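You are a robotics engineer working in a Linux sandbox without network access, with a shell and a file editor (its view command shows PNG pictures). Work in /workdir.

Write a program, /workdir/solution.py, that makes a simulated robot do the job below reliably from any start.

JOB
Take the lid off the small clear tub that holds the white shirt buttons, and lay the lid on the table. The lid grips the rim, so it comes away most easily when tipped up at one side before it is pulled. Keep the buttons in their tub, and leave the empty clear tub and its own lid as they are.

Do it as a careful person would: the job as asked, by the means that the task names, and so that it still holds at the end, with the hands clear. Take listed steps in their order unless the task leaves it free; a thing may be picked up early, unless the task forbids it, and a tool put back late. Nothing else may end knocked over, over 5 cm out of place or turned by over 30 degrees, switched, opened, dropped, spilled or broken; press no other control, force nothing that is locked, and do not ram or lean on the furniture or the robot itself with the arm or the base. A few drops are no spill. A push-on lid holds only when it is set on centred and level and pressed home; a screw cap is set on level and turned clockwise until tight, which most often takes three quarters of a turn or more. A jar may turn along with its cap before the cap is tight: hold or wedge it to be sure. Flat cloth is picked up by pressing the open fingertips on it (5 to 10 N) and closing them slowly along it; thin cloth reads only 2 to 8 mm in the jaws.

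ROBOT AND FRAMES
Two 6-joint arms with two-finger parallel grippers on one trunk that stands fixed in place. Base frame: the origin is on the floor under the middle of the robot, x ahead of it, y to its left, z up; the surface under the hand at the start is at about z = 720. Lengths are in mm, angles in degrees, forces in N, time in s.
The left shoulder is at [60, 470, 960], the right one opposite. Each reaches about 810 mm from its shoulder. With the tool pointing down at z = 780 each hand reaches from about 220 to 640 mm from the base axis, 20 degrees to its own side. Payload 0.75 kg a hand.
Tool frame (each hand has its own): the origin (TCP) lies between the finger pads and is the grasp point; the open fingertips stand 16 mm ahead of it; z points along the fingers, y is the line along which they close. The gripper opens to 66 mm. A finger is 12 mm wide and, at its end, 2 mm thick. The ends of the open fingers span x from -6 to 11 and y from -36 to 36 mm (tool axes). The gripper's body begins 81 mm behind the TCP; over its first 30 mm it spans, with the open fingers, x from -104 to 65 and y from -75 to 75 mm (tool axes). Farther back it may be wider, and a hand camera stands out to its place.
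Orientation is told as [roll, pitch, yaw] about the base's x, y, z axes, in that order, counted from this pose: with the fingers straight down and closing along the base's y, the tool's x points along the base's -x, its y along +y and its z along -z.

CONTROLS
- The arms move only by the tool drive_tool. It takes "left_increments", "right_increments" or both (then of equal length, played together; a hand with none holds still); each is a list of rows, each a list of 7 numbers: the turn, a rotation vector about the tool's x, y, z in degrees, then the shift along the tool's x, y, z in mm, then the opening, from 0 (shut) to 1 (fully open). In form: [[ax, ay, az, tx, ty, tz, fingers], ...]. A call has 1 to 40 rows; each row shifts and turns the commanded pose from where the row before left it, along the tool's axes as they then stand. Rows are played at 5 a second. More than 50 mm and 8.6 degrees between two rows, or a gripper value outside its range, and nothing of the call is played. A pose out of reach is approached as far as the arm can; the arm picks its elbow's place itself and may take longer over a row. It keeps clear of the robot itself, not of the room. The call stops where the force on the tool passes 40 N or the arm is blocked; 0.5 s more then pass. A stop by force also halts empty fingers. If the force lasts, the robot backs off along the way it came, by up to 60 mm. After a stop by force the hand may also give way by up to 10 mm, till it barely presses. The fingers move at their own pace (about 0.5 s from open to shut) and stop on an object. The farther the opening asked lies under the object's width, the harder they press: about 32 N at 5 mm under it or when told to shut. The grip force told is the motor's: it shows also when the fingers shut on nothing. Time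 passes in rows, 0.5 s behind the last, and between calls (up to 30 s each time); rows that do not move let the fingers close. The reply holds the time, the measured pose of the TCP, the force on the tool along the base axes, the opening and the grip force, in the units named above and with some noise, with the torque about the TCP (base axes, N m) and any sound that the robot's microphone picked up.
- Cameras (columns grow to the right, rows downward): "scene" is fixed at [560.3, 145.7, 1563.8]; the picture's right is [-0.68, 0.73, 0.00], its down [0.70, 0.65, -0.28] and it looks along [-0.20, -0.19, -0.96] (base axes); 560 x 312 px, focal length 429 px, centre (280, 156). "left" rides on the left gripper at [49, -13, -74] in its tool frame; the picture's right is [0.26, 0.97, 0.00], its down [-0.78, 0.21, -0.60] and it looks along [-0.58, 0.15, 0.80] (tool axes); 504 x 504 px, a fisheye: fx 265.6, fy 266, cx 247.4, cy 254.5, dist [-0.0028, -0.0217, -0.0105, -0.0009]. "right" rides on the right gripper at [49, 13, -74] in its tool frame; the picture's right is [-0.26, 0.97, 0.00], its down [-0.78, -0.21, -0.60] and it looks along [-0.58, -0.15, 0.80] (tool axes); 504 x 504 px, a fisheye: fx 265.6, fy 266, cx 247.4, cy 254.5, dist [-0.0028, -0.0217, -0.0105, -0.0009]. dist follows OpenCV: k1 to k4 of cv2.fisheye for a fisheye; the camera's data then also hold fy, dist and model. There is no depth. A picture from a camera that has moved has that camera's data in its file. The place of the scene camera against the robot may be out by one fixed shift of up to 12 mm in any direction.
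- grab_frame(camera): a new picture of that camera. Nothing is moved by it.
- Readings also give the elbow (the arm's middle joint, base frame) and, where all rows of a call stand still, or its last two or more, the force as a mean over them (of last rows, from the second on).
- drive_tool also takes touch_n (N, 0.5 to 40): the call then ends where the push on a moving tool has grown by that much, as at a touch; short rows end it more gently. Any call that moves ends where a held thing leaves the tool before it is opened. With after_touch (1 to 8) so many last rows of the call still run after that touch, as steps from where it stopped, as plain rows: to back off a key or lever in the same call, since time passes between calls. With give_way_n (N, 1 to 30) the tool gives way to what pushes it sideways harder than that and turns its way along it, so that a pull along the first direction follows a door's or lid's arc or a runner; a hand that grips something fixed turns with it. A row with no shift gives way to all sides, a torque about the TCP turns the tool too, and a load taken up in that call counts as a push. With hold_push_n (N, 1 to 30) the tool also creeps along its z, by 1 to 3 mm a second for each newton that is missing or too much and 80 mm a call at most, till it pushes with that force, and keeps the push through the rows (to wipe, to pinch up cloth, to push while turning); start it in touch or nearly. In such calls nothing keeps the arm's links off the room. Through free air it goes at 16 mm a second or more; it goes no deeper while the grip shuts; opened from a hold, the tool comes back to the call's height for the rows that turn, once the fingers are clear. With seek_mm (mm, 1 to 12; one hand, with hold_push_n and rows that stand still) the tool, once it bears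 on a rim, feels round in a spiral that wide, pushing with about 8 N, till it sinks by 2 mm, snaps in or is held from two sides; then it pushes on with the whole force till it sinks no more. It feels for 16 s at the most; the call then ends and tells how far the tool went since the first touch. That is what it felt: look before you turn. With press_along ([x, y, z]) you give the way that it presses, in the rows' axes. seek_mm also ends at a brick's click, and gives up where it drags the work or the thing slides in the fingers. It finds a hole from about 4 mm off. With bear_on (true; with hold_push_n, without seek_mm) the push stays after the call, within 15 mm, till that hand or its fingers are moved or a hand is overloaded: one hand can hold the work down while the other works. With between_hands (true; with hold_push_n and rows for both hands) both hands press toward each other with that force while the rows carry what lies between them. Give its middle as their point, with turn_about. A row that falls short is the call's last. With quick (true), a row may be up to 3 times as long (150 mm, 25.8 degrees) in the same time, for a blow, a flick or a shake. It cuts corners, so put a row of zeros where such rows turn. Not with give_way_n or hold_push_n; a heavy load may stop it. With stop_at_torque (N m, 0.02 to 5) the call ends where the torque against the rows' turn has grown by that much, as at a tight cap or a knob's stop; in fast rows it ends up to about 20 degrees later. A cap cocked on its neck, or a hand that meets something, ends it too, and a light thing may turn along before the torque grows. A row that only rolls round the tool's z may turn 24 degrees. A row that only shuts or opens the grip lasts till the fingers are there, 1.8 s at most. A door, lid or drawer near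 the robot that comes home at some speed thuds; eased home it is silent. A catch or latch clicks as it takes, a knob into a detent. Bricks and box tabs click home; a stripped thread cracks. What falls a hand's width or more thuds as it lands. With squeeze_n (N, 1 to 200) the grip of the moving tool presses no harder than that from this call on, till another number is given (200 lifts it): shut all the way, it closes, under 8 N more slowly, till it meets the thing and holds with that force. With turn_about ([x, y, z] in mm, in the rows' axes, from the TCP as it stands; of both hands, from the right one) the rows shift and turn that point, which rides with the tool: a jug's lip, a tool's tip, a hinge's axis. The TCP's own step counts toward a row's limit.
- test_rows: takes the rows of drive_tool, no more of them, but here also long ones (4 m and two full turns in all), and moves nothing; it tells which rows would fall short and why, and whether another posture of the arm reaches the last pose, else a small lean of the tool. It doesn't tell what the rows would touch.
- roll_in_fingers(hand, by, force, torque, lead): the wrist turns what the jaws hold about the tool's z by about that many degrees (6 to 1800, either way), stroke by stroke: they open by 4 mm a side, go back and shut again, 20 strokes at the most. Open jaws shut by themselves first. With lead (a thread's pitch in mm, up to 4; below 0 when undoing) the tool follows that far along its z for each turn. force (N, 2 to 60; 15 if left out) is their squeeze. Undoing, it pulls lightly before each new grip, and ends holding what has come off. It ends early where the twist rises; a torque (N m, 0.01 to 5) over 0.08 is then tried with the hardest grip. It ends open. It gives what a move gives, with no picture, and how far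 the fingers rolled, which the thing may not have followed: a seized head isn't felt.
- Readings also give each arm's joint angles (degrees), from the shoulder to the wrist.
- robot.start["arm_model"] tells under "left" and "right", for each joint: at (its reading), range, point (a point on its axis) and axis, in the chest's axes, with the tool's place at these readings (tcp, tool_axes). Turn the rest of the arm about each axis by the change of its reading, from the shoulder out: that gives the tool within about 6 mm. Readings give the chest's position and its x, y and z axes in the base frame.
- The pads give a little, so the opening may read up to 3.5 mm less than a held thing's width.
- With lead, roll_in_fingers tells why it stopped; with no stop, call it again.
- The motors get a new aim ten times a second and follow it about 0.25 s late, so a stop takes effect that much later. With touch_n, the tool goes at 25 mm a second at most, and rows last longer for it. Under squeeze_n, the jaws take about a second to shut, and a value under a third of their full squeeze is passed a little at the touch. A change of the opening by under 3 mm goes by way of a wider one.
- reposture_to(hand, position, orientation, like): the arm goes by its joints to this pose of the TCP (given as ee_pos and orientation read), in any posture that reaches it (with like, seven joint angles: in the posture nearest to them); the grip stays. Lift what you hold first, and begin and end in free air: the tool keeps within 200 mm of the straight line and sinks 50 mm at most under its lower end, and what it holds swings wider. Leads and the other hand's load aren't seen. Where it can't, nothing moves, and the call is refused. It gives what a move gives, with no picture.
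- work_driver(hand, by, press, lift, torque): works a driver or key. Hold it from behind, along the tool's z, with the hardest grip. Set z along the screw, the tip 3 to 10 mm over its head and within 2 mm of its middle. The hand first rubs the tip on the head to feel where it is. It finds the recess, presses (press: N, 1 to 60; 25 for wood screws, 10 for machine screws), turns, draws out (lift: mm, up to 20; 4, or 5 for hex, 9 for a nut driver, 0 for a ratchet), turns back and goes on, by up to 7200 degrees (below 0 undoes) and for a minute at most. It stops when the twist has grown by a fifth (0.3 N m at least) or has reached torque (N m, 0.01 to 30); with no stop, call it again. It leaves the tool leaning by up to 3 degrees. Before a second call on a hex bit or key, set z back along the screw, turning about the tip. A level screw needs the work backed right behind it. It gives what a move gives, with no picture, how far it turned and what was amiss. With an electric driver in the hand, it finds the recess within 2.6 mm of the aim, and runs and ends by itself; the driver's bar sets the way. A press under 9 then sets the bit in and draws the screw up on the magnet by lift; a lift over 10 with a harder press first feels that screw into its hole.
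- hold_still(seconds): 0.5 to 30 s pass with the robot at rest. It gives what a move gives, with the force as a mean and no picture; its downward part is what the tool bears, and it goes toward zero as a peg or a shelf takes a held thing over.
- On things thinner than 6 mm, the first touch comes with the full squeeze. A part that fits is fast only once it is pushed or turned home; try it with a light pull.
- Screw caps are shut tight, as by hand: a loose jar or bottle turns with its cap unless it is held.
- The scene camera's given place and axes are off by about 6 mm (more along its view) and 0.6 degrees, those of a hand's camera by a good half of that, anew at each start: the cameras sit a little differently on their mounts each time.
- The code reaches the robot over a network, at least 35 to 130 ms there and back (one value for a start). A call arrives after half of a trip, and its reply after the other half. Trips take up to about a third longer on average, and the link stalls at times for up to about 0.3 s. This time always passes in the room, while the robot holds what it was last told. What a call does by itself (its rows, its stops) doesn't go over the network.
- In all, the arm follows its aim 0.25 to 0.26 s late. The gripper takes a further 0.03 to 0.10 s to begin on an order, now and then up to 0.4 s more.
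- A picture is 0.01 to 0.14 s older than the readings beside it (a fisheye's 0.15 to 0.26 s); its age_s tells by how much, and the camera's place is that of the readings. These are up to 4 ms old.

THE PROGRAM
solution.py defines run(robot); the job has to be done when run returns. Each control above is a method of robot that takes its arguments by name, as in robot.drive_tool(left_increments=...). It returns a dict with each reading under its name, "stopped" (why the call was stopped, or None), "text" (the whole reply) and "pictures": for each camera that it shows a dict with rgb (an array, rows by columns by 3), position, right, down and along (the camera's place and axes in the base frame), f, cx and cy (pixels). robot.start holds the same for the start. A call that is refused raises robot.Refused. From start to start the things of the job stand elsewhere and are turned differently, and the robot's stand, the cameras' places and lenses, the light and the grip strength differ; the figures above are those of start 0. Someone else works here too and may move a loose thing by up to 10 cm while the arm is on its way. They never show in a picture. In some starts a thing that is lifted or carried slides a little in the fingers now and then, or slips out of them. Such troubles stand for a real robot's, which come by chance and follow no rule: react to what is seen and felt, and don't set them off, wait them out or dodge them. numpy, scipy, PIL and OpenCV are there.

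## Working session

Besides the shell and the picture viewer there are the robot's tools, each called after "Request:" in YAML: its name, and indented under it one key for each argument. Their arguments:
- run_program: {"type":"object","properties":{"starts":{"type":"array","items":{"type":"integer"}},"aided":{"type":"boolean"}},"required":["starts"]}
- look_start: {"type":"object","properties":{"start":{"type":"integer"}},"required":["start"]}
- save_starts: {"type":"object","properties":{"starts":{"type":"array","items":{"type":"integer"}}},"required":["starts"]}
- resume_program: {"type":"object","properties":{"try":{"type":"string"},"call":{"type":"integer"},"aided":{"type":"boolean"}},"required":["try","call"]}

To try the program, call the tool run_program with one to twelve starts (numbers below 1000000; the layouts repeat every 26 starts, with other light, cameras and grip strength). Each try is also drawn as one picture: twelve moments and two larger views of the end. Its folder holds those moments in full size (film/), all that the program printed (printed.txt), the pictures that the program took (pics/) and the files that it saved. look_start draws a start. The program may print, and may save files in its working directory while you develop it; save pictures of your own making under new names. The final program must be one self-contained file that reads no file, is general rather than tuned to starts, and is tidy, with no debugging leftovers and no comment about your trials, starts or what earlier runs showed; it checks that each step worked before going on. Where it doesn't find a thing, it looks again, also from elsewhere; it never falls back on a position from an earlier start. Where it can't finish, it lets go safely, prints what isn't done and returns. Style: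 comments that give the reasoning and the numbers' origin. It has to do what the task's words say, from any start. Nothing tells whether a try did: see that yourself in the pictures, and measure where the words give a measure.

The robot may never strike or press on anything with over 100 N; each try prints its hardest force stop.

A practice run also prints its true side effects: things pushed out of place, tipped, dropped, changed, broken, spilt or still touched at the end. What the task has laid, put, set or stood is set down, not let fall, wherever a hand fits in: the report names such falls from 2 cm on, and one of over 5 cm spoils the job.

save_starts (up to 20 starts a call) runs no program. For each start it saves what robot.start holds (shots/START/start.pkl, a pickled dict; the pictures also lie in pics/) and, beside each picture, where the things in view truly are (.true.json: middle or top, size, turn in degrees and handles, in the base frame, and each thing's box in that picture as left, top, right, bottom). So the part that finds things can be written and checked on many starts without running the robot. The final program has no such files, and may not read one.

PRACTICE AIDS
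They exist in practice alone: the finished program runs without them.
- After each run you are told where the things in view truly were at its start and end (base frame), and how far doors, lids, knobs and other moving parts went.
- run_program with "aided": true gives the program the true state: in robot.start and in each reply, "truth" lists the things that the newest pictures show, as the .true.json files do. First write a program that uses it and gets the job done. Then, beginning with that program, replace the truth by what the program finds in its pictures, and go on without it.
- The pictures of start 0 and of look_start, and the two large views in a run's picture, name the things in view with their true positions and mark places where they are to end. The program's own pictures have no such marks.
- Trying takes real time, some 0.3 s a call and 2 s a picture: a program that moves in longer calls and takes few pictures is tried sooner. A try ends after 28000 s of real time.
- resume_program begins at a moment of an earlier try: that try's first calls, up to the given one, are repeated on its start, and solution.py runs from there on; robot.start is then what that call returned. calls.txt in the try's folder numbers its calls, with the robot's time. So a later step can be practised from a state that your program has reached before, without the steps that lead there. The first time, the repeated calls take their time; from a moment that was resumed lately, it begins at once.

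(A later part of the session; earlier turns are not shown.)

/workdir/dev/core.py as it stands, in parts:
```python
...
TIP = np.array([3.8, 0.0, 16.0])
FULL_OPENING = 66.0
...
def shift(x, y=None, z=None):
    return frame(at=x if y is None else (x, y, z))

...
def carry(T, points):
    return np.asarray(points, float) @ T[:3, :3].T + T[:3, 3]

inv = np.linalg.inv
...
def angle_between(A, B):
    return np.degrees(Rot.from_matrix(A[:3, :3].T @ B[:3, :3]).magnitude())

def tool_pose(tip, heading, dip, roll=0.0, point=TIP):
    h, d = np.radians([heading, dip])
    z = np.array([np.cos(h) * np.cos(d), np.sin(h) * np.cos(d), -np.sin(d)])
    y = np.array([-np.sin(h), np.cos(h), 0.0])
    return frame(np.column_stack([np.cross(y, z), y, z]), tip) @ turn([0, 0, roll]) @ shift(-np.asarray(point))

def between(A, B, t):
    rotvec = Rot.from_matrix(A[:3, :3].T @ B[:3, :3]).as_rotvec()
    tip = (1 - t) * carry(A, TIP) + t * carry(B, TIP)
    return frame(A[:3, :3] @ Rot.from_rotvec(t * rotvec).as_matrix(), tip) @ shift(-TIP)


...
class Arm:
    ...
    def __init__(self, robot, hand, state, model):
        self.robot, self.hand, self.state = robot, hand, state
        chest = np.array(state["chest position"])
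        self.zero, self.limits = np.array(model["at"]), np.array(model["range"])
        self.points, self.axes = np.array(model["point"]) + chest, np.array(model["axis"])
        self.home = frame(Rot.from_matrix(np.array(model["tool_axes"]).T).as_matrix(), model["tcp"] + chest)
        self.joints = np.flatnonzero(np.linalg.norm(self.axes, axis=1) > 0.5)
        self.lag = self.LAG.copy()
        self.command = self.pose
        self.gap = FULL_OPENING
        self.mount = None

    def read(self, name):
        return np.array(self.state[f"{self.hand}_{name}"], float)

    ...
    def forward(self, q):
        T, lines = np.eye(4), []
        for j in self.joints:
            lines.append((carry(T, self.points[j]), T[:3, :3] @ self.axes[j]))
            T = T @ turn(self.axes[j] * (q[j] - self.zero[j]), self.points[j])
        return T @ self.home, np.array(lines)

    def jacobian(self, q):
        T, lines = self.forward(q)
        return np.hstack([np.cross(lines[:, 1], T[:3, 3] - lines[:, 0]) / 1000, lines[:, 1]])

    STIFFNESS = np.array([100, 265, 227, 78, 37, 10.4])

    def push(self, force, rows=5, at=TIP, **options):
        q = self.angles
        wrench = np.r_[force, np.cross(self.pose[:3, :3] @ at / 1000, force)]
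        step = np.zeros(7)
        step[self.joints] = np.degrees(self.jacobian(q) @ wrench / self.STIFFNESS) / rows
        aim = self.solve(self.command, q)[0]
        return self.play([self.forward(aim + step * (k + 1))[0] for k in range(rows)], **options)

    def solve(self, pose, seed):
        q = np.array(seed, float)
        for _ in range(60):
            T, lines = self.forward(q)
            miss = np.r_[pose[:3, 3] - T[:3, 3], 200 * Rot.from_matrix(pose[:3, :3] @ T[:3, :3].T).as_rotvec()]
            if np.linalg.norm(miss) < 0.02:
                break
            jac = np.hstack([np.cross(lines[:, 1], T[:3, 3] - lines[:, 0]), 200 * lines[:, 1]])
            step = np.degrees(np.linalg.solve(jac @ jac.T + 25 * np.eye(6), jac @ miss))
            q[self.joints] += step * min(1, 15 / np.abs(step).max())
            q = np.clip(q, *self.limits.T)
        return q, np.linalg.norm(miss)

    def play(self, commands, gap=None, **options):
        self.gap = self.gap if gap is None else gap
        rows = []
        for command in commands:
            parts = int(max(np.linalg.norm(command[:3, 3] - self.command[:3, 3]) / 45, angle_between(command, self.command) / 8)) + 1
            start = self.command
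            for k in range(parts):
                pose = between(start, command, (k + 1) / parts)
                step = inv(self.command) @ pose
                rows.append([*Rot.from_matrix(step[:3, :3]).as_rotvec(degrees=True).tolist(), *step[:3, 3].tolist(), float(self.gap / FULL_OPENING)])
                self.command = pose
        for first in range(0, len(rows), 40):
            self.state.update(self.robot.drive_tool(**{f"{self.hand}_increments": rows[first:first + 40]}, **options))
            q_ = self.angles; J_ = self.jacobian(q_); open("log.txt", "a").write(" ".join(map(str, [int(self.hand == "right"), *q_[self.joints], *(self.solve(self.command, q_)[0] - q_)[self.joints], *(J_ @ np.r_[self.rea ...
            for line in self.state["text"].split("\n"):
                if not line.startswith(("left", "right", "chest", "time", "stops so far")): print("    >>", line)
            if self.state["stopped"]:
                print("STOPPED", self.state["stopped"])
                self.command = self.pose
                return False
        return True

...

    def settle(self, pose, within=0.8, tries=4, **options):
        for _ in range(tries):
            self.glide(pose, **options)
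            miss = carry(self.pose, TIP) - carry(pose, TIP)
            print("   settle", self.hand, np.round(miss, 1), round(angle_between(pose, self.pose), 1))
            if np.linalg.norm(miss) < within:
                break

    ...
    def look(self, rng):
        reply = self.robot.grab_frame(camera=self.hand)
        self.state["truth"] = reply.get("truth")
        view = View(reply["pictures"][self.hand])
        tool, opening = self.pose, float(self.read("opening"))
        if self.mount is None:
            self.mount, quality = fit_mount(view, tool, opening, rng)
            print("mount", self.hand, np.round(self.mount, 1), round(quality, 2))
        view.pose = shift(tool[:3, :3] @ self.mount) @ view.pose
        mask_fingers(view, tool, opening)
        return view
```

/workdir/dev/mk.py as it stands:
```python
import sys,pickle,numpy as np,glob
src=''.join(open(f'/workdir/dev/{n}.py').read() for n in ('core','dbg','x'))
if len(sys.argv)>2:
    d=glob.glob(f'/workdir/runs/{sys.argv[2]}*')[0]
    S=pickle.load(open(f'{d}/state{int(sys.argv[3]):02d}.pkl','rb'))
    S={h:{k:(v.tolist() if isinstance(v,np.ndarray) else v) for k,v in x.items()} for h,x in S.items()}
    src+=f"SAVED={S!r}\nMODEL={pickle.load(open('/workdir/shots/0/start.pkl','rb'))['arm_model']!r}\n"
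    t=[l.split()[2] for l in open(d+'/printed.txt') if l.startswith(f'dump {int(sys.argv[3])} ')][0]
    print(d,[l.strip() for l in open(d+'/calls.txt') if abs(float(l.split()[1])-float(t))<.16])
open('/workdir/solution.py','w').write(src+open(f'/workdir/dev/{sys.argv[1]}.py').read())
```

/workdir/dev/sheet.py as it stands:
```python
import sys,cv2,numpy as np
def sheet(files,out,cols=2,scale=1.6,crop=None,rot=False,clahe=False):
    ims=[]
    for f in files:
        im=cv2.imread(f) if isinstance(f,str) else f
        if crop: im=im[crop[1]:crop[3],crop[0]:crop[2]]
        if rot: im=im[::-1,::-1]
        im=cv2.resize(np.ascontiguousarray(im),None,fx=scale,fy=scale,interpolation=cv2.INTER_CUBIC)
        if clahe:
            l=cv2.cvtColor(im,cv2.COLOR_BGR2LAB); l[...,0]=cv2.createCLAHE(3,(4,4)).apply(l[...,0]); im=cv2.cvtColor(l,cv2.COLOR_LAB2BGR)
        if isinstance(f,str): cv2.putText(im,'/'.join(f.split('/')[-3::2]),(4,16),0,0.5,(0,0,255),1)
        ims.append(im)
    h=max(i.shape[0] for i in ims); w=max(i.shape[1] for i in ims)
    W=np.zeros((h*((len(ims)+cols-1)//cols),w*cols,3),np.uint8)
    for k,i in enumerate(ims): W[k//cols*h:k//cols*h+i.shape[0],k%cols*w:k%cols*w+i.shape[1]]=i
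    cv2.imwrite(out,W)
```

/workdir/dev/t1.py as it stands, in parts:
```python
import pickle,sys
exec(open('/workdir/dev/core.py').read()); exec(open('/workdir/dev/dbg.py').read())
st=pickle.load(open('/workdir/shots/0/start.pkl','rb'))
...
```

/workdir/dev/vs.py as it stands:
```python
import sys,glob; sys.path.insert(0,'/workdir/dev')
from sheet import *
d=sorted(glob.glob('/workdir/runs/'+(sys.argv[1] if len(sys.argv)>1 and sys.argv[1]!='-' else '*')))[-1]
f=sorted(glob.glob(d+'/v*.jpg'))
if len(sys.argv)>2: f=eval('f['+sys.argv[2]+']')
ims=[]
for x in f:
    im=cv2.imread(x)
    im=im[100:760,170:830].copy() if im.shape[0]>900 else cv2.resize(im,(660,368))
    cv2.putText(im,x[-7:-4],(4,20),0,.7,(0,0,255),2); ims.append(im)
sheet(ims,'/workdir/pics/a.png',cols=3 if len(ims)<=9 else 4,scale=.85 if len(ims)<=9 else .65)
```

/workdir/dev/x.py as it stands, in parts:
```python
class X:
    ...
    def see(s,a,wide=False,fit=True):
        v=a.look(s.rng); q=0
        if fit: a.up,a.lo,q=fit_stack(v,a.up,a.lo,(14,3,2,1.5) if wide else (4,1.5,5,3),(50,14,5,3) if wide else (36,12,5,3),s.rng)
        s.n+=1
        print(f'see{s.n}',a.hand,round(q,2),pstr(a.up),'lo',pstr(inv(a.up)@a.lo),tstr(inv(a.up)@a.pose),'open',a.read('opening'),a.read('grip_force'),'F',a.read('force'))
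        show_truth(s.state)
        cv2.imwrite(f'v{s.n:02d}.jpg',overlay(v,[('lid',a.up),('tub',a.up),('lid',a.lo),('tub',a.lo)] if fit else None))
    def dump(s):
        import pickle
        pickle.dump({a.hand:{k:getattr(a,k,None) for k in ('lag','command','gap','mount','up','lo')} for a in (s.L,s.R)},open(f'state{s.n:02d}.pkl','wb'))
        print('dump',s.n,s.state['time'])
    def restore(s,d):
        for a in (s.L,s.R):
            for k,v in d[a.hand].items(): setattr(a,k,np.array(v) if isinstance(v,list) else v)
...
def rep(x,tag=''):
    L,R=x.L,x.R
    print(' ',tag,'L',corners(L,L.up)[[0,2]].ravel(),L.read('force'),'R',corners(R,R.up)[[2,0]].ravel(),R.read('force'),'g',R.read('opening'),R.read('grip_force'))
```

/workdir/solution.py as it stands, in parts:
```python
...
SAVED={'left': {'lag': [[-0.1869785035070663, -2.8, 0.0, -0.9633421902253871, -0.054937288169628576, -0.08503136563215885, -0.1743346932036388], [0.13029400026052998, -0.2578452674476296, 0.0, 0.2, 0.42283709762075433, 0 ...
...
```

```bash
cd /workdir && python3 - <<'EOF'
s=open('dev/core.py').read()
a=s.index('    STIFFNESS = np.array'); b=s.index('    def solve(self')
s=s[:a]+'''    STIFFNESS = np.array([155, 195, 210, 78, 45, 10.4])

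    def windup(self, q, force):
        wrench = np.r_[force, np.cross(self.forward(q)[0][:3, :3] @ TIP / 1000, force)]
        extra = np.zeros(7)
        extra[self.joints] = np.degrees(self.jacobian(q) @ wrench / self.STIFFNESS)
        return extra

'''+s[b:]
a=s.index('    def play(self'); b=s.index('    def settle(self')
s=s[:a]+'''    def rows_to(self, command, gap, parts):
        start, rows = self.command, []
        for k in range(parts):
            pose = between(start, command, (k + 1) / parts)
            step = inv(self.command) @ pose
            rows.append([*Rot.from_matrix(step[:3, :3]).as_rotvec(degrees=True).tolist(), *step[:3, 3].tolist(), float(gap / FULL_OPENING)])
            self.command = pose
        self.gap = gap
        return rows

    def play(self, commands, gap=None, **options):
        return drive({self: [(c, self.gap if gap is None else gap) for c in commands]}, **options)

    def grip(self, gap, rows=1, **options):
        self.play([self.command] * rows, gap, **options)
        return float(self.read("opening"))

    def plan(self, poses, force=None, gaps=None):
        q = self.angles
        lag = self.solve(self.command, q)[0] - q - self.windup(q, self.force)
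        forces = np.linspace(self.force, self.force if force is None else force, len(poses) + 1)
        gaps = [self.gap] + list([self.gap] * len(poses) if gaps is None else gaps)
        way = np.zeros(7, int)
        anchor = q.copy()
        steps = []
        for k, pose in enumerate(poses):
            target, miss = self.solve(pose, q)
            if miss > 2: print("UNREACHABLE", miss)
            moved = np.abs(target - anchor) > 0.04
            before = way
            way = np.where(moved, np.sign(target - anchor), way).astype(int)
            anchor = np.where(moved, target, anchor)
            lag = np.where(way == 0, lag, self.lag[(way > 0).astype(int), np.arange(7)])
            if not steps or way[1] != before[1]:
                steps.append((self.forward(q + lag + self.windup(q, forces[k]))[0], gaps[k]))
            q = target
            steps.append((self.forward(q + lag + self.windup(q, forces[k + 1]))[0], gaps[k + 1]))
        self.force, self.aim, self.way = forces[-1], q, way
        return steps

    def follow(self, poses, learn=True, force=None, gaps=None, **options):
        done = drive({self: self.plan(poses, force, gaps)}, **options)
        if learn and done:
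            self.lag[(self.way > 0).astype(int), np.arange(7)] += 0.8 * np.clip(self.aim - self.angles, -0.6, 0.6) * (self.way != 0)
        return done

    def line(self, pose, mm=20, degrees=5):
        start = self.pose
        n = int(max(np.linalg.norm(carry(pose, TIP) - carry(start, TIP)) / mm, angle_between(start, pose) / degrees)) + 1
        return [between(start, pose, (k + 1) / n) for k in range(n)]

    def glide(self, pose, mm=20, degrees=5, **options):
        return self.follow(self.line(pose, mm, degrees), **options)

'''+s[b:]
s=s.replace("        self.mount = None\n","        self.mount = None\n        self.force = np.zeros(3)\n")
s=s.replace('''        self.state["truth"] = reply.get("truth")
''','''        self.state["truth"] = reply.get("truth")
        if "heard" in reply["text"]: print("    >>G", reply["text"])
''')
s+='''

def drive(plans, **options):
    rows = {arm: [] for arm in plans}
    for k in range(max(map(len, plans.values()))):
        steps = {arm: plan[min(k, len(plan) - 1)] for arm, plan in plans.items()}
        parts = 1 + int(max(max(np.linalg.norm(command[:3, 3] - arm.command[:3, 3]) / 45, angle_between(command, arm.command) / 8)
                            for arm, (command, _) in steps.items()))
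        for arm, step in steps.items():
            rows[arm] += arm.rows_to(*step, parts)
    robot, state = arm.robot, arm.state
    for first in range(0, len(rows[arm]), 40):
        state.update(robot.drive_tool(**{f"{arm.hand}_increments": rows[arm][first:first + 40] for arm in plans}, **options))
        for self in plans: q_ = self.angles; J_ = self.jacobian(q_); open("log.txt", "a").write(" ".join(map(str, [int(self.hand == "right"), *q_[self.joints], *(self.solve(self.command, q_)[0] - q_)[self.joints], *(J_ @ np.r_[self.read("force"), self.read("moment")])])) + "\\n")
        for line in state["text"].split("\\n"):
            if not line.startswith(("left", "right", "chest", "time", "stops so far")): print("    >>", line)
        if state["stopped"]:
            print("STOPPED", state["stopped"])
            for arm in plans:
                arm.command, arm.force = arm.pose, np.zeros(3)
            return False
    return True
'''
open('dev/core.py','w').write(s)
s=open('dev/x.py').read()
s=s.replace("('lag','command',","('force','lag','command',")
open('dev/x.py','w').write(s)
EOF
cat > dev/e12.py <<'EOF'
def run(robot):
    x=X(robot); L,R=x.L,x.R; x.restore(SAVED)
    def rp(y,z,px=0,g=8,roll=-50): return R.up@tool_pose([px,y,z],55,12,roll,[-1.35,g/2+1,16])
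    R.settle(rp(-55,17,-4),mm=3,tries=2)
    R.glide(rp(-48,19,-3),mm=2,learn=False); rep(x); x.see(L,fit=False); x.dump()
    drive({a:a.plan(a.line(shift(0,0,7)@a.pose,1.2),force=[0,s*6,0]) for a,s in ((L,-1),(R,1))}); rep(x,'6N'); x.see(L,fit=False); x.dump()
    drive({a:a.plan([a.pose]*6,force=[0,s*18,0]) for a,s in ((L,-1),(R,1))}); rep(x,'18N'); x.see(L,fit=False); x.dump()
    for g in (12,16,20,24,28,32,36):
        R.follow([R.pose@shift(0,-2,0)],learn=False,gaps=[g]); rep(x,g); x.see(R,fit=False)
    x.dump()
EOF
python3 dev/mk.py e12 014 3
```

```text
/workdir/runs/014_start0 ['18 28.2 s drive_tool', '19 28.3 s grab_frame']
```

Request:
resume_program:
  try: "runs/014_start0"
  call: 19
  aided: true

```text
start 0: the program ran to its end; ended at 48 s after 22 calls; force stops 0; side effects: shirt button tub tipped; shirt button tipped; shirt button tipped; shirt button tipped; shirt button tipped; shirt button tipped; picture: runs/016_start0/film.png
truly, at the start (base frame, mm): shirt button tub middle [560.0, 79.0, 782.0], turned 0.0 degrees; white table top [570.0, 165.0, 720.0], turned -90.0 degrees; shirt button tub lid middle [560.0, 79.0, 801.0], turned 0.0 degrees; 12.5 mm flower button middle [506.0, 403.0, 730.0], turned 52.0 degrees; 15 mm domed button middle [486.0, 411.0, 727.0], turned -26.0 degrees; 15 mm domed button middle [499.0, 412.0, 729.0], turned 84.0 degrees; 12.5 mm button middle [508.0, 415.0, 730.0], turned -54.0 degrees; 15 mm button middle [498.0, 424.0, 730.0], turned 48.0 degrees; 10 mm button middle [486.0, 430.0, 728.0], turned -159.0 degrees; 15 mm flower button middle [515.0, 426.0, 730.0], turned 102.0 degrees; 12.5 mm flower button middle [486.0, 442.0, 728.0], turned -63.0 degrees; sorting tub lid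 middle [590.0, 80.0, 758.0], turned -90.0 degrees; 15 mm flower button middle [519.0, 437.0, 733.0], turned -81.0 degrees; 12.5 mm flower button middle [495.0, 440.0, 726.0], turned 36.0 degrees; mixed button tub middle [543.0, 433.0, 745.0], turned -93.0 degrees; 12.5 mm domed button middle [504.0, 446.0, 730.0], turned 135.0 degrees
truly, at the end (base frame, mm): shirt button tub middle [548.0, 102.0, 847.0], turned 1.0 degrees; white table top [570.0, 165.0, 720.0], turned -90.0 degrees; 11 mm shirt button middle [545.0, 110.0, 808.0], turned 9.0 degrees; 11 mm shirt button middle [564.0, 110.0, 808.0], turned 69.0 degrees; 11 mm shirt button middle [534.0, 110.0, 807.0], turned 1.0 degrees; 11 mm shirt button middle [548.0, 104.0, 816.0], turned 36.0 degrees; 11 mm shirt button middle [559.0, 105.0, 816.0], turned 29.0 degrees; 11 mm shirt button middle [524.0, 108.0, 810.0], turned 1.0 degrees; 11 mm shirt button middle [535.0, 104.0, 816.0], turned 1.0 degrees; 11 mm shirt button middle [541.0, 99.0, 823.0], turned 47.0 degrees; 11 mm shirt button middle [558.0, 99.0, 824.0], turned 28.0 degrees; shirt button tub lid middle [546.0, 113.0, 863.0], turned 1.0 degrees; sorting tub lid middle [590.0, 80.0, 758.0], turned -90.0 degrees; sorting tub middle [590.0, 80.0, 740.0], turned -90.0 degrees; mixed button tub middle [543.0, 433.0, 745.0], turned -93.0 degrees; mixed button tub lid middle [547.0, 437.0, 723.0], turned -93.0 degrees
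[ 34.   6. -42.] [ 0.   0.  88.6] tip [ -3.4 -43.9  31.7] head 56.2 dip 10.8 open 15.1 0.0 F [ -4.2 -21.5  -5.8]
      T: tub [553, 83, 793] y-2 t3 | tub lid [553, 83, 813] y0 t3 | sorting tub [590, 80, 740] y-90 t0 | sorting tub lid [590, 80, 758] y-90 t0
  20 L [-22.4  52.3  23.4  11.9  51.   23.4] [ 14.1  12.6 -10. ] R [-11.3 -37.6  31.1   0.5 -42.2  45.7] [ -2.1 -19.7  -7.6] g 19.3 0.0
see6 right 0 [549.4  81.2 775.5] [ 3.7 -0.3  1.5] lo [ 34.   6. -42.] [ 0.   0.  88.6] tip [ -2.4 -42.6  35.2] head 56.3 dip 10.5 open 19.3 0.0 F [ -2.1 -19.7  -7.6]
      T: tub [553, 84, 794] y-2 t4 | tub lid [553, 85, 814] y0 t5 | sorting tub [590, 80, 740] y-90 t0 | sorting tub lid [590, 80, 758] y-90 t0
  24 L [-22.5  52.6  23.3  11.6  51.2  23.3] [ 13.3  15.  -10.2] R [-11.6 -34.9  38.1   2.4 -40.5  55.8] [ -5.2 -21.2  -4.3] g 23.2 0.0
see7 right 0 [549.4  81.2 775.5] [ 3.7 -0.3  1.5] lo [ 34.   6. -42.] [ 0.   0.  88.6] tip [ -1.6 -40.4  43.7] head 56.7 dip 9.5 open 23.2 0.0 F [ -5.2 -21.2  -4.3]
      T: tub [553, 86, 801] y-2 t6 | tub lid [552, 88, 821] y0 t8 | sorting tub [590, 80, 740] y-90 t0 | sorting tub lid [590, 80, 758] y-90 t0
  28 L [-23.3  52.3  23.2  10.7  50.8  23.1] [ 12.2  13.2 -10.1] R [-10.6 -24.7  66.2   4.9 -31.7  86.8] [ -3.  -18.9   2.4] g 26.8 0.1
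see8 right 0 [549.4  81.2 775.5] [ 3.7 -0.3  1.5] lo [ 34.   6. -42.] [ 0.   0.  88.6] tip [  0.4 -30.7  73.3] head 57.5 dip 6.6 open 26.8 0.1 F [ -3.  -18.9   2.4]
      T: tub [553, 93, 817] y0 t20 | tub lid [552, 99, 836] y2 t21 | sorting tub [590, 80, 740] y-90 t0 | sorting tub lid [590, 80, 758] y-90 t0
  32 L [-25.4  49.3  23.1   8.8  47.7  23.1] [11.3 11.6 -9.7] R [-11.7 -15.1  88.    5.7 -23.8 111.9] [ -2.2 -15.4  -1.3] g 30.8 0.1
see9 right 0 [549.4  81.2 775.5] [ 3.7 -0.3  1.5] lo [ 34.   6. -42.] [ 0.   0.  88.6] tip [  0.3 -21.8  96.7] head 58.4 dip 4.2 open 30.8 0.1 F [ -2.2 -15.4  -1.3]
      T: tub [551, 99, 829] y1 t34 | tub lid [549, 107, 853] y2 t40 | sorting tub [590, 80, 740] y-90 t0 | sorting tub lid [590, 80, 758] y-90 t0
  36 L [-28.2  45.9  23.4   5.8  44.   23.3] [ 10.4   8.8 -11.1] R [-16.6  -1.3 118.5   1.9 -11.5 145.6] [ -3.4 -13.5   2.5] g 34.4 0.0
see10 right 0 [549.4  81.2 775.5] [ 3.7 -0.3  1.5] lo [ 34.   6. -42.] [ 0.   0.  88.6] tip [ -3.9  -8.5 128.9] head 59.8 dip 1.0 open 34.4 0.0 F [ -3.4 -13.5   2.5]
      T: tub [548, 102, 847] y1 t54 | tub lid [546, 113, 863] y1 t54 | sorting tub [590, 80, 740] y-90 t0 | sorting tub lid [590, 80, 758] y-90 t0
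dump 10 47.3
```

```bash
cd /workdir && dev/pp | grep -v '^see' | head -16
```

```text
 L [-15.4 52.8 14.5 18.6 52.4 14.4] [-7.5 1.8 4.9] R [ -2.4 -50.1 16.3 2.4 -51.9 22.1] [-13.5 -13.6 9.5] g 7.7 0.0
 T: tub [560, 78, 782] y0 t0 | tub lid [560, 78, 801] y0 t0 | S [590, 80, 740] y-90 t0 | S lid [590, 80, 758] y-90 t0
dump 1 32.5
 6N L [-19. 53.4 20.7 15.2 52.6 20.4] [ 17.8 -1.1 -10.3] R [ -6.3 -46. 21.6 -1.5 -47.8 27.4] [ 16. 7.8 -15.1] g 7.7 0.1
 T: tub [557, 80, 788] y-1 t1 | tub lid [557, 80, 807] y-1 t1 | S [590, 80, 740] y-90 t0 | S lid [590, 80, 758] y-90 t0
dump 2 34.7
 18N L [-21.4 52. 23.2 12.8 50.9 22.8] [ 18. 11.3 -11.8] R [ -8.9 -42.5 25.8 -4.3 -44.2 31.3] [ 13.8 -4.6 -12.5] g 7.4 0.0
 T: tub [555, 81, 791] y-1 t1 | tub lid [555, 81, 810] y-1 t1 | S [590, 80, 740] y-90 t0 | S lid [590, 80, 758] y-90 t0
dump 3 36.9
 12 L [-21.8 52. 23.4 12.4 50.8 23.2] [16.5 12.5 -9.8] R [-10.4 -41.2 26.6 -3.1 -44. 35.6] [ -2. -19.4 -7.2] g 11.9 0.0
 T: tub [554, 82, 792] y-2 t1 | tub lid [553, 82, 810] y-2 t1 | S [590, 80, 740] y-90 t0 | S lid [590, 80, 758] y-90 t0
 >> heard: pop
 16 L [-22.1 52.2 23.4 12. 50.9 23.3] [ 16.1 12.2 -10.2] R [-10.9 -39.4 29.2 -1.7 -42.9 40.6] [ -4.2 -21.5 -5.8] g 15.1 0.0
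 T: tub [553, 83, 793] y-2 t3 | tub lid [553, 83, 813] y0 t3 | S [590, 80, 740] y-90 t0 | S lid [590, 80, 758] y-90 t0
 20 L [-22.4 52.3 23.4 11.9 51. 23.4] [ 14.1 12.6 -10. ] R [-11.3 -37.6 31.1 0.5 -42.2 45.7] [ -2.1 -19.7 -7.6] g 19.3 0.0
 T: tub [553, 84, 794] y-2 t4 | tub lid [553, 85, 814] y0 t5 | S [590, 80, 740] y-90 t0 | S lid [590, 80, 758] y-90 t0
```

```bash
cd /workdir && python3 - <<'EOF'
s=open('dev/core.py').read()
s=s.replace('''    def follow(self''','''    def stand(self, force, rows=4):
        q = self.angles
        forces = np.linspace(self.force, force, rows + 1)
        self.force = forces[-1]
        return [(self.forward(q + self.lag.mean(0) + self.windup(q, f))[0], self.gap) for f in forces]

    def follow(self''')
open('dev/core.py','w').write(s)
EOF
cat > dev/e13.py <<'EOF'
def run(robot):
    x=X(robot); L,R=x.L,x.R; x.restore(SAVED)
    drive({a:a.stand([0,s*18,0]) for a,s in ((L,-1),(R,1))}); rep(x,'lock'); x.see(R,fit=False); x.dump()
    for g in (12,16,20,24,28):
        R.grip(g); rep(x,g); x.see(R,fit=False)
    x.dump()
    R.grip(12); rep(x,g); x.see(R,fit=False)
    drive({a:a.stand([0,s*5,0]) for a,s in ((L,-1),(R,1))}); rep(x,'5N')
    drive({a:a.plan(a.line(shift(0,0,-7)@a.pose,1.2),force=[0,s*1,0]) for a,s in ((L,-1),(R,1))}); rep(x,'down'); x.see(L,fit=False); x.dump()
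    drive({a:a.plan(a.line(shift(0,-s*d,0)@a.pose,2),force=[0,0,0]) for a,s,d in ((L,-1,3),(R,1,22))}); rep(x,'off')
    R.grip(30); x.see(R); x.see(L); x.dump()
    R.settle(R.up@tool_pose([-12,-72,42],60,15,-90),tries=2); x.see(R)
    R.settle(R.up@tool_pose([-3,-58,42],60,15,-90),mm=4,tries=2); x.see(R)
    R.glide(R.up@tool_pose([0,-53,42],60,15,-90),mm=2); x.see(R); x.dump()
    R.glide(R.up@tool_pose([0,-53,58],60,15,-90),mm=2); x.see(R,fit=False); x.see(L,fit=False); x.dump()
EOF
python3 dev/mk.py e13 016 3
```

```text
/workdir/runs/016_start0 ['26 36.9 s drive_tool', '27 37.0 s grab_frame']
```

Request:
resume_program:
  try: "runs/016_start0"
  call: 27
  aided: true

```text
start 0: the program ran to its end; ended at 71 s after 32 calls; force stops 0; side effects: shirt button tub/cap is still touched; picture: runs/017_start0/film.png
truly, at the start (base frame, mm): shirt button tub middle [560.0, 79.0, 782.0], turned 0.0 degrees; white table top [570.0, 165.0, 720.0], turned -90.0 degrees; shirt button tub lid middle [560.0, 79.0, 801.0], turned 0.0 degrees; 12.5 mm flower button middle [506.0, 403.0, 730.0], turned 52.0 degrees; 15 mm domed button middle [486.0, 411.0, 727.0], turned -26.0 degrees; 15 mm domed button middle [499.0, 412.0, 729.0], turned 84.0 degrees; 12.5 mm button middle [508.0, 415.0, 730.0], turned -54.0 degrees; 15 mm button middle [498.0, 424.0, 730.0], turned 48.0 degrees; 10 mm button middle [486.0, 430.0, 728.0], turned -159.0 degrees; 15 mm flower button middle [515.0, 426.0, 730.0], turned 102.0 degrees; 12.5 mm flower button middle [486.0, 442.0, 728.0], turned -63.0 degrees; sorting tub lid middle [590.0, 80.0, 758.0], turned -90.0 degrees; 15 mm flower button middle [519.0, 437.0, 733.0], turned -81.0 degrees; 12.5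 mm flower button middle [495.0, 440.0, 726.0], turned 36.0 degrees; mixed button tub middle [543.0, 433.0, 745.0], turned -93.0 degrees; 12.5 mm domed button middle [504.0, 446.0, 730.0], turned 135.0 degrees
truly, at the end (base frame, mm): shirt button tub middle [552.0, 82.0, 782.0], turned -2.0 degrees; white table top [570.0, 165.0, 720.0], turned -90.0 degrees; 11 mm shirt button middle [554.0, 100.0, 766.0], turned 49.0 degrees; 11 mm shirt button middle [540.0, 101.0, 766.0], turned -7.0 degrees; 11 mm shirt button middle [569.0, 96.0, 766.0], turned 80.0 degrees; shirt button tub lid middle [547.0, 86.0, 806.0], turned -2.0 degrees; 11 mm shirt button middle [566.0, 81.0, 766.0], turned 39.0 degrees; 11 mm shirt button middle [553.0, 80.0, 766.0], turned 56.0 degrees; 11 mm shirt button middle [536.0, 66.0, 766.0], turned -6.0 degrees; 11 mm shirt button middle [549.0, 66.0, 766.0], turned 73.0 degrees; 11 mm shirt button middle [564.0, 63.0, 766.0], turned 40.0 degrees; sorting tub lid middle [590.0, 80.0, 758.0], turned -90.0 degrees; sorting tub middle [590.0, 80.0, 740.0], turned -90.0 degrees; mixed button tub middle [543.0, 433.0, 745.0], turned -93.0 degrees; mixed button tub lid middle [547.0, 437.0, 723.0], turned -93.0 degrees; floral offcut middle [873.0, 197.0, 721.0], its own corners [[889.0, 463.0, 720.0], [669.0, 377.0, 720.0], [765.0, 52.0, 727.0], [1026.0, 119.0, 720.0]], 66% lying open
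6  57.9  16.6   9.4  55.7  16.4] [ 13.5  -5.4 -10.1] R [-12.6 -63.9  21.1  -5.4 -66.8  29.8] [ 14.2  12.7 -14.3] g 11.7 0.2
see9 right 0.29 [538.4  85.5 776.6] [ 4.9 -0.1  1. ] lo [ 42.8   1.1 -42. ] [ 0.   0.  88.9] tip [  5.6 -72.9  23. ] head 56.8 dip 11.4 open 29.7 0.0 F [ 10.6  10.1 -12.4]
      T: tub [552, 82, 782] y-2 t0 | tub lid [548, 85, 803] y-2 t4 | sorting tub [590, 80, 740] y-90 t0 | sorting tub lid [590, 80, 758] y-90 t0
see10 left 0.38 [551.4  72.9 747.3] [3.6 2.6 3.8] lo [ 33.3   4.2 -42. ] [ 0.   0.  88.6] tip [-2.7 64.2 13.8] head -95.3 dip 28.9 open 34.0 0.0 F [12.8 -5.8 -9.3]
      T: tub [552, 82, 782] y-2 t0 | tub lid [548, 85, 803] y-2 t4 | sorting tub [590, 80, 740] y-90 t0 | sorting tub lid [590, 80, 758] y-90 t0
dump 10 54.0
   settle right [-0.1 -0.5 -1.1] 0.6
   settle right [-0.7  0.2  0.2] 0.3
see11 right 0.22 [541.4  92.3 775.5] [ 5.1  0.5 -4.3] lo [ 38.5   0.1 -42. ] [ 0.  0. 93.] tip [ -8.5 -79.3  44.2] head 65.5 dip 15.3 open 29.7 0.1 F [-0.1  0.9 -8.5]
      T: tub [552, 82, 782] y-2 t0 | tub lid [548, 85, 803] y-2 t4 | sorting tub [590, 80, 740] y-90 t0 | sorting tub lid [590, 80, 758] y-90 t0
   settle right [-0. -1. -1.] 0.3
   settle right [ 0.5 -0.2 -0.2] 0.2
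see12 right 0.26 [540.3  86.6 775.6] [ 3.2  0.7 -3.6] lo [ 38.8   2.3 -42. ] [ 0.   0.  93.8] tip [ -2.6 -53.8  39.4] head 59.4 dip 13.2 open 29.7 0.1 F [-13.3 -12.4   9.1]
      T: tub [552, 82, 782] y-2 t0 | tub lid [548, 85, 803] y-2 t4 | sorting tub [590, 80, 740] y-90 t0 | sorting tub lid [590, 80, 758] y-90 t0
see13 right 0.29 [542.7  87.3 776.3] [ 3.6  0.6 -7.5] lo [ 35.8   2.9 -42. ] [ 0.   0.  97.7] tip [  2.1 -53.8  40.3] head 63.6 dip 15.6 open 29.7 0.1 F [-4.1 -3.6 -8.9]
      T: tub [552, 82, 782] y-2 t0 | tub lid [548, 85, 803] y-2 t4 | sorting tub [590, 80, 740] y-90 t0 | sorting tub lid [590, 80, 758] y-90 t0
dump 13 66.5
see14 right 0 [542.7  87.3 776.3] [ 3.6  0.6 -7.5] lo [ 35.8   2.9 -42. ] [ 0.   0.  97.7] tip [ -0.5 -52.7  56.9] head 60.2 dip 15.0 open 29.7 0.1 F [ 14.9  12.9 -11.1]
      T: tub [552, 82, 782] y-2 t0 | tub lid [547, 86, 806] y-2 t6 | sorting tub [590, 80, 740] y-90 t0 | sorting tub lid [590, 80, 758] y-90 t0
see15 left 0 [551.4  72.9 747.3] [3.6 2.6 3.8] lo [ 33.3   4.2 -42. ] [ 0.   0.  88.6] tip [-1.7 64.9 17.6] head -95.0 dip 28.8 open 34.0 0.1 F [ 7.1 -3.5 -6.5]
      T: tub [552, 82, 782] y-2 t0 | tub lid [547, 86, 806] y-2 t6 | sorting tub [590, 80, 740] y-90 t0 | sorting tub lid [590, 80, 758] y-90 t0
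dump 15 70.3
```

```bash
cd /workdir && dev/pp | grep -v '^see' | head -28; python3 dev/vs.py - 0:6
```

```text
 lock L [-22.6 51.9 24.1 11.5 50.6 23.7] [-0.6 16.9 -3.3] R [-10.8 -40.2 28.7 -6.2 -41.9 34.3] [ 1.8 -16.2 -2.1] g 7.4 0.1
 T: tub [553, 82, 793] y-2 t1 | tub lid [553, 83, 812] y-2 t1 | S [590, 80, 740] y-90 t0 | S lid [590, 80, 758] y-90 t0
dump 1 38.7
 12 L [-23. 52. 24.2 11.2 50.4 24. ] [-0.4 19. -2.3] R [-12.2 -39.4 28. -5.1 -42.1 36.7] [ -0.8 -17.7 -1.3] g 11.5 0.1
 T: tub [552, 82, 793] y-2 t1 | tub lid [552, 83, 811] y-2 t1 | S [590, 80, 740] y-90 t0 | S lid [590, 80, 758] y-90 t0
 >> heard: pop
 16 L [-23.4 52.3 24.1 10.8 50.7 23.9] [ 0.4 19.1 -2.3] R [-12.6 -39.2 27.2 -3.5 -42.7 38.4] [ 2.3 -17.2 -3. ] g 14.9 0.1
 T: tub [552, 82, 792] y-2 t1 | tub lid [551, 83, 813] y-2 t2 | S [590, 80, 740] y-90 t0 | S lid [590, 80, 758] y-90 t0
 20 L [-23.8 52.3 24.2 10.4 50.6 24.1] [ 0.3 17.5 -2.2] R [-14.2 -38.6 25.5 -2.5 -43.1 39.9] [ -2.5 -20.5 -1.8] g 19.1 0.0
 T: tub [551, 83, 792] y-3 t1 | tub lid [551, 83, 813] y-1 t3 | S [590, 80, 740] y-90 t0 | S lid [590, 80, 758] y-90 t0
 24 L [-24.2 51.9 24.6 10.1 50.1 24.5] [ 0.9 18.7 -2.1] R [-15.3 -38.4 23.9 -1. -43.9 41.6] [ -1.8 -20.4 -2.1] g 23.4 0.2
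 T: tub [550, 82, 791] y-3 t2 | tub lid [549, 83, 814] y-1 t5 | S [590, 80, 740] y-90 t0 | S lid [590, 80, 758] y-90 t0
 28 L [-24.5 51.7 24.7 9.9 49.9 24.6] [ 1.4 18.7 -1.2] R [-15.4 -38.3 22.7 1.5 -44.9 43.6] [ -1.8 -20.3 -1.2] g 27.7 0.1
 T: tub [550, 82, 790] y-3 t3 | tub lid [548, 83, 814] y-1 t5 | S [590, 80, 740] y-90 t0 | S lid [590, 80, 758] y-90 t0
dump 6 44.3
 28 L [-23.9 51.8 25.1 10.6 50.1 24.9] [ 1.7 18.4 -2.2] R [-12.7 -38.3 28.9 -5.8 -40.9 37.3] [ 0.3 -18.2 -2.2] g 11.2 0.0
 T: tub [552, 83, 794] y-2 t1 | tub lid [548, 86, 814] y-2 t4 | S [590, 80, 740] y-90 t0 | S lid [590, 80, 758] y-90 t0
 5N L [-23.4 54.3 25.9 11.2 52.5 25.6] [-4.7 9. 0.5] R [-12.5 -38.1 29.8 -5.5 -40.8 38.5] [ 2.1 -4.6 -2.7] g 11.5 0.0
 down L [-21.5 53.7 18.7 12.7 51.9 18.6] [-9.8 8.2 7.2] R [-11.5 -41.2 21. -4.5 -44. 29.7] [-12.9 -14. 10.1] g 11.5 0.0
 T: tub [553, 82, 787] y-2 t1 | tub lid [550, 86, 808] y-2 t5 | S [590, 80, 740] y-90 t0 | S lid [590, 80, 758] y-90 t0
dump 8 49.5
 off L [-24.6 57.9 16.6 9.4 55.7 16.4] [ 13.5 -5.4 -10.1] R [-12.6 -63.9 21.1 -5.4 -66.8 29.8] [ 14.2 12.7 -14.3] g 11.7 0.2
 T: tub [552, 82, 782] y-2 t0 | tub lid [548, 85, 803] y-2 t4 | S [590, 80, 740] y-90 t0 | S lid [590, 80, 758] y-90 t0
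 T: tub [552, 82, 782] y-2 t0 | tub lid [548, 85, 803] y-2 t4 | S [590, 80, 740] y-90 t0 | S lid [590, 80, 758] y-90 t0
dump 10 54.0
 T: tub [552, 82, 782] y-2 t0 | tub lid [548, 85, 803] y-2 t4 | S [590, 80, 740] y-90 t0 | S lid [590, 80, 758] y-90 t0
 T: tub [552, 82, 782] y-2 t0 | tub lid [548, 85, 803] y-2 t4 | S [590, 80, 740] y-90 t0 | S lid [590, 80, 758] y-90 t0
 T: tub [552, 82, 782] y-2 t0 | tub lid [548, 85, 803] y-2 t4 | S [590, 80, 740] y-90 t0 | S lid [590, 80, 758] y-90 t0
```

```bash
cd /workdir && cat > dev/e14.py <<'EOF'
def run(robot):
    x=X(robot); L,R=x.L,x.R; x.restore(SAVED)
    drive({a:a.stand([0,s*6,0]) for a,s in ((L,-1),(R,1))}); rep(x,'6N'); x.see(L)
    drive({a:a.plan(a.line(shift(8,0,dz)@a.pose,1.5)) for a,s,dz in ((L,-1,-9),(R,1,-5))}); rep(x,'down'); x.see(L)
    drive({a:a.plan(a.line(shift(0,-s*d,0)@a.pose,2),force=[0,0,0]) for a,s,d in ((L,-1,3),(R,1,25))}); rep(x,'off')
    x.see(R); x.see(L); x.dump()
    def rp(px,y,z,g=26,dip=15): return R.up@tool_pose([px,y,z],62,dip,-90,[-1.35,g/2,16])
    R.grip(26)
    R.settle(rp(-12,-72,26),tries=1); x.see(R)
    L.glide(L.up@tool_pose([0,68,20],-90,30,0,[-1.35,0,16]),mm=5)
    L.settle(L.up@tool_pose([0,68,43],-90,30,0,[-1.35,0,16]),mm=5,tries=1); x.see(L)
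    L.settle(L.up@tool_pose([0,60.5,43],-90,30,0,[-1.35,0,16]),mm=3,tries=2); x.see(L)
    R.settle(rp(-4,-58,26),mm=4,tries=2); x.see(R)
    R.glide(rp(-2,-52,27),mm=2); x.see(R); x.dump()
    R.glide(rp(-2,-53,52),mm=3); x.see(R,fit=False); x.see(L,fit=False); x.dump()
    R.glide(rp(-2,-36,60),mm=3); x.see(R,fit=False); x.dump()
    R.follow([rp(-2,-36,60,g) for g in (22,18,14,10,7)],gaps=(22,18,14,10,7)); R.grip(0,2); x.see(R,fit=False); x.dump()
    R.glide(rp(-2,-40,85,5),mm=6); x.see(R,fit=False)
    R.glide(rp(-135,-40,85,5,25)); x.see(R,fit=False); x.dump()
    R.glide(rp(-135,-40,-42+42,5,25),mm=8); x.see(R,fit=False); x.dump()
    R.follow([rp(-135,-40,-42+38,g,25) for g in (8,12,16,20,24)],gaps=(8,12,16,20,24)); x.see(R,fit=False)
    R.glide(rp(-135,-55,-42+2,24,42),mm=5); x.see(R,fit=False); x.dump()
    R.glide(rp(-140,-75,-42+2,24,42),mm=4); x.see(R,fit=False)
    R.glide(rp(-160,-110,60,24,42)); L.glide(shift(0,60,60)@L.pose); x.see(R,fit=False)
EOF
python3 dev/mk.py e14 017 6
```

```text
/workdir/runs/017_start0 ['38 44.3 s drive_tool', '39 44.4 s grab_frame']
```

Request:
resume_program:
  try: "runs/017_start0"
  call: 39
  aided: true

```text
start 0: the program ran to its end; ended at 104 s after 44 calls; force stops 0; side effects: none; picture: runs/018_start0/film.png
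truly, at the start (base frame, mm): shirt button tub middle [560.0, 79.0, 782.0], turned 0.0 degrees; white table top [570.0, 165.0, 720.0], turned -90.0 degrees; shirt button tub lid middle [560.0, 79.0, 801.0], turned 0.0 degrees; 12.5 mm flower button middle [506.0, 403.0, 730.0], turned 52.0 degrees; 15 mm domed button middle [486.0, 411.0, 727.0], turned -26.0 degrees; 15 mm domed button middle [499.0, 412.0, 729.0], turned 84.0 degrees; 12.5 mm button middle [508.0, 415.0, 730.0], turned -54.0 degrees; 15 mm button middle [498.0, 424.0, 730.0], turned 48.0 degrees; 10 mm button middle [486.0, 430.0, 728.0], turned -159.0 degrees; 15 mm flower button middle [515.0, 426.0, 730.0], turned 102.0 degrees; 12.5 mm flower button middle [486.0, 442.0, 728.0], turned -63.0 degrees; sorting tub lid middle [590.0, 80.0, 758.0], turned -90.0 degrees; 15 mm flower button middle [519.0, 437.0, 733.0], turned -81.0 degrees; 12.5 mm flower button middle [495.0, 440.0, 726.0], turned 36.0 degrees; mixed button tub middle [543.0, 433.0, 745.0], turned -93.0 degrees; 12.5 mm domed button middle [504.0, 446.0, 730.0], turned 135.0 degrees
truly, at the end (base frame, mm): shirt button tub middle [553.0, 75.0, 782.0], turned -5.0 degrees; white table top [570.0, 165.0, 720.0], turned -90.0 degrees; shirt button tub lid middle [551.0, 72.0, 804.0], turned -2.0 degrees; 11 mm shirt button middle [543.0, 94.0, 766.0], turned -10.0 degrees; 11 mm shirt button middle [556.0, 92.0, 766.0], turned 45.0 degrees; 11 mm shirt button middle [571.0, 88.0, 766.0], turned 77.0 degrees; 11 mm shirt button middle [541.0, 79.0, 766.0], turned -12.0 degrees; 11 mm shirt button middle [567.0, 73.0, 766.0], turned 36.0 degrees; 11 mm shirt button middle [554.0, 73.0, 766.0], turned 53.0 degrees; sorting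 tub lid middle [590.0, 80.0, 758.0], turned -89.0 degrees; 11 mm shirt button middle [549.0, 60.0, 766.0], turned 70.0 degrees; 11 mm shirt button middle [536.0, 60.0, 766.0], turned -9.0 degrees; 11 mm shirt button middle [564.0, 56.0, 766.0], turned 37.0 degrees; sorting tub middle [590.0, 80.0, 740.0], turned -89.0 degrees; scale middle [383.0, -260.0, 729.0], turned -87.0 degrees; mixed button tub middle [543.0, 433.0, 745.0], turned -93.0 degrees
.3  11.1 -42. ] [ 0.   0.  84.4] tip [  2.3 -37.7  61.1] head 62.2 dip 15.2 open 0.0 25.3 F [-0.4  1.3  4.3]
      T: tub [553, 76, 782] y-5 t0 | tub lid [552, 75, 809] y-2 t10 | sorting tub [590, 80, 740] y-90 t0 | sorting tub lid [590, 80, 758] y-90 t0
dump 13 84.8
see14 right 0 [545.8  73.8 771.5] [1.5 1.  4.7] lo [ 29.3  11.1 -42. ] [ 0.   0.  84.4] tip [  2.1 -40.9  86.9] head 62.1 dip 15.0 open 0.0 24.4 F [ 15.6  13.3 -11.4]
      T: tub [553, 76, 782] y-5 t0 | tub lid [552, 74, 809] y-2 t9 | sorting tub [590, 80, 740] y-90 t0 | sorting tub lid [590, 80, 758] y-90 t0
see15 right 0 [545.8  73.8 771.5] [1.5 1.  4.7] lo [ 29.3  11.1 -42. ] [ 0.   0.  84.4] tip [-129.2  -39.6   92.1] head 62.0 dip 24.3 open 0.0 25.6 F [ 9.9 11.8 -9.9]
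      T: tub [553, 76, 782] y-5 t0 | tub lid [552, 74, 808] y-2 t9 | sorting tub [590, 80, 740] y-90 t0 | sorting tub lid [590, 80, 758] y-90 t0
dump 15 89.2
see16 right 0 [545.8  73.8 771.5] [1.5 1.  4.7] lo [ 29.3  11.1 -42. ] [ 0.   0.  84.4] tip [-128.8  -39.6    4. ] head 61.8 dip 24.9 open 0.0 24.8 F [ -7.5 -11.    8.4]
      T: tub [553, 75, 782] y-5 t0 | tub lid [552, 73, 808] y-2 t9 | sorting tub [590, 80, 740] y-90 t0 | sorting tub lid [590, 80, 758] y-90 t0
dump 16 92.8
see17 right 0 [545.8  73.8 771.5] [1.5 1.  4.7] lo [ 29.3  11.1 -42. ] [ 0.   0.  84.4] tip [-127.5  -38.6    6.8] head 61.8 dip 24.9 open 24.5 0.0 F [-3.2 -3.9 -7.9]
      T: tub [553, 75, 782] y-5 t0 | tub lid [552, 73, 808] y-2 t9 | sorting tub [590, 80, 740] y-90 t0 | sorting tub lid [590, 80, 758] y-89 t0
see18 right 0 [545.8  73.8 771.5] [1.5 1.  4.7] lo [ 29.3  11.1 -42. ] [ 0.   0.  84.4] tip [-125.8  -50.7  -31. ] head 62.0 dip 42.0 open 24.5 0.0 F [ -8.3 -11.8   7.5]
      T: tub [553, 75, 782] y-5 t0 | tub lid [552, 72, 808] y-2 t9 | sorting tub [590, 80, 740] y-90 t0 | sorting tub lid [590, 80, 758] y-89 t0
dump 18 97.8
see19 right 0 [545.8  73.8 771.5] [1.5 1.  4.7] lo [ 29.3  11.1 -42. ] [ 0.   0.  84.4] tip [-131.7  -69.3  -30. ] head 62.3 dip 41.7 open 24.5 0.0 F [  7.3  10.2 -12.1]
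      T: tub [553, 75, 782] y-5 t0 | tub lid [552, 72, 808] y-2 t9 | sorting tub [590, 80, 740] y-90 t0 | sorting tub lid [590, 80, 758] y-89 t0
see20 right 0 [545.8  73.8 771.5] [1.5 1.  4.7] lo [ 29.3  11.1 -42. ] [ 0.   0.  84.4] tip [-151.8 -105.6   70.8] head 61.6 dip 41.9 open 24.5 0.0 F [ 8.  10.3 -9. ]
      T: tub [553, 75, 782] y-5 t0 | tub lid [551, 72, 804] y-2 t3 | sorting tub [590, 80, 740] y-89 t0 | sorting tub lid [590, 80, 758] y-89 t0
```

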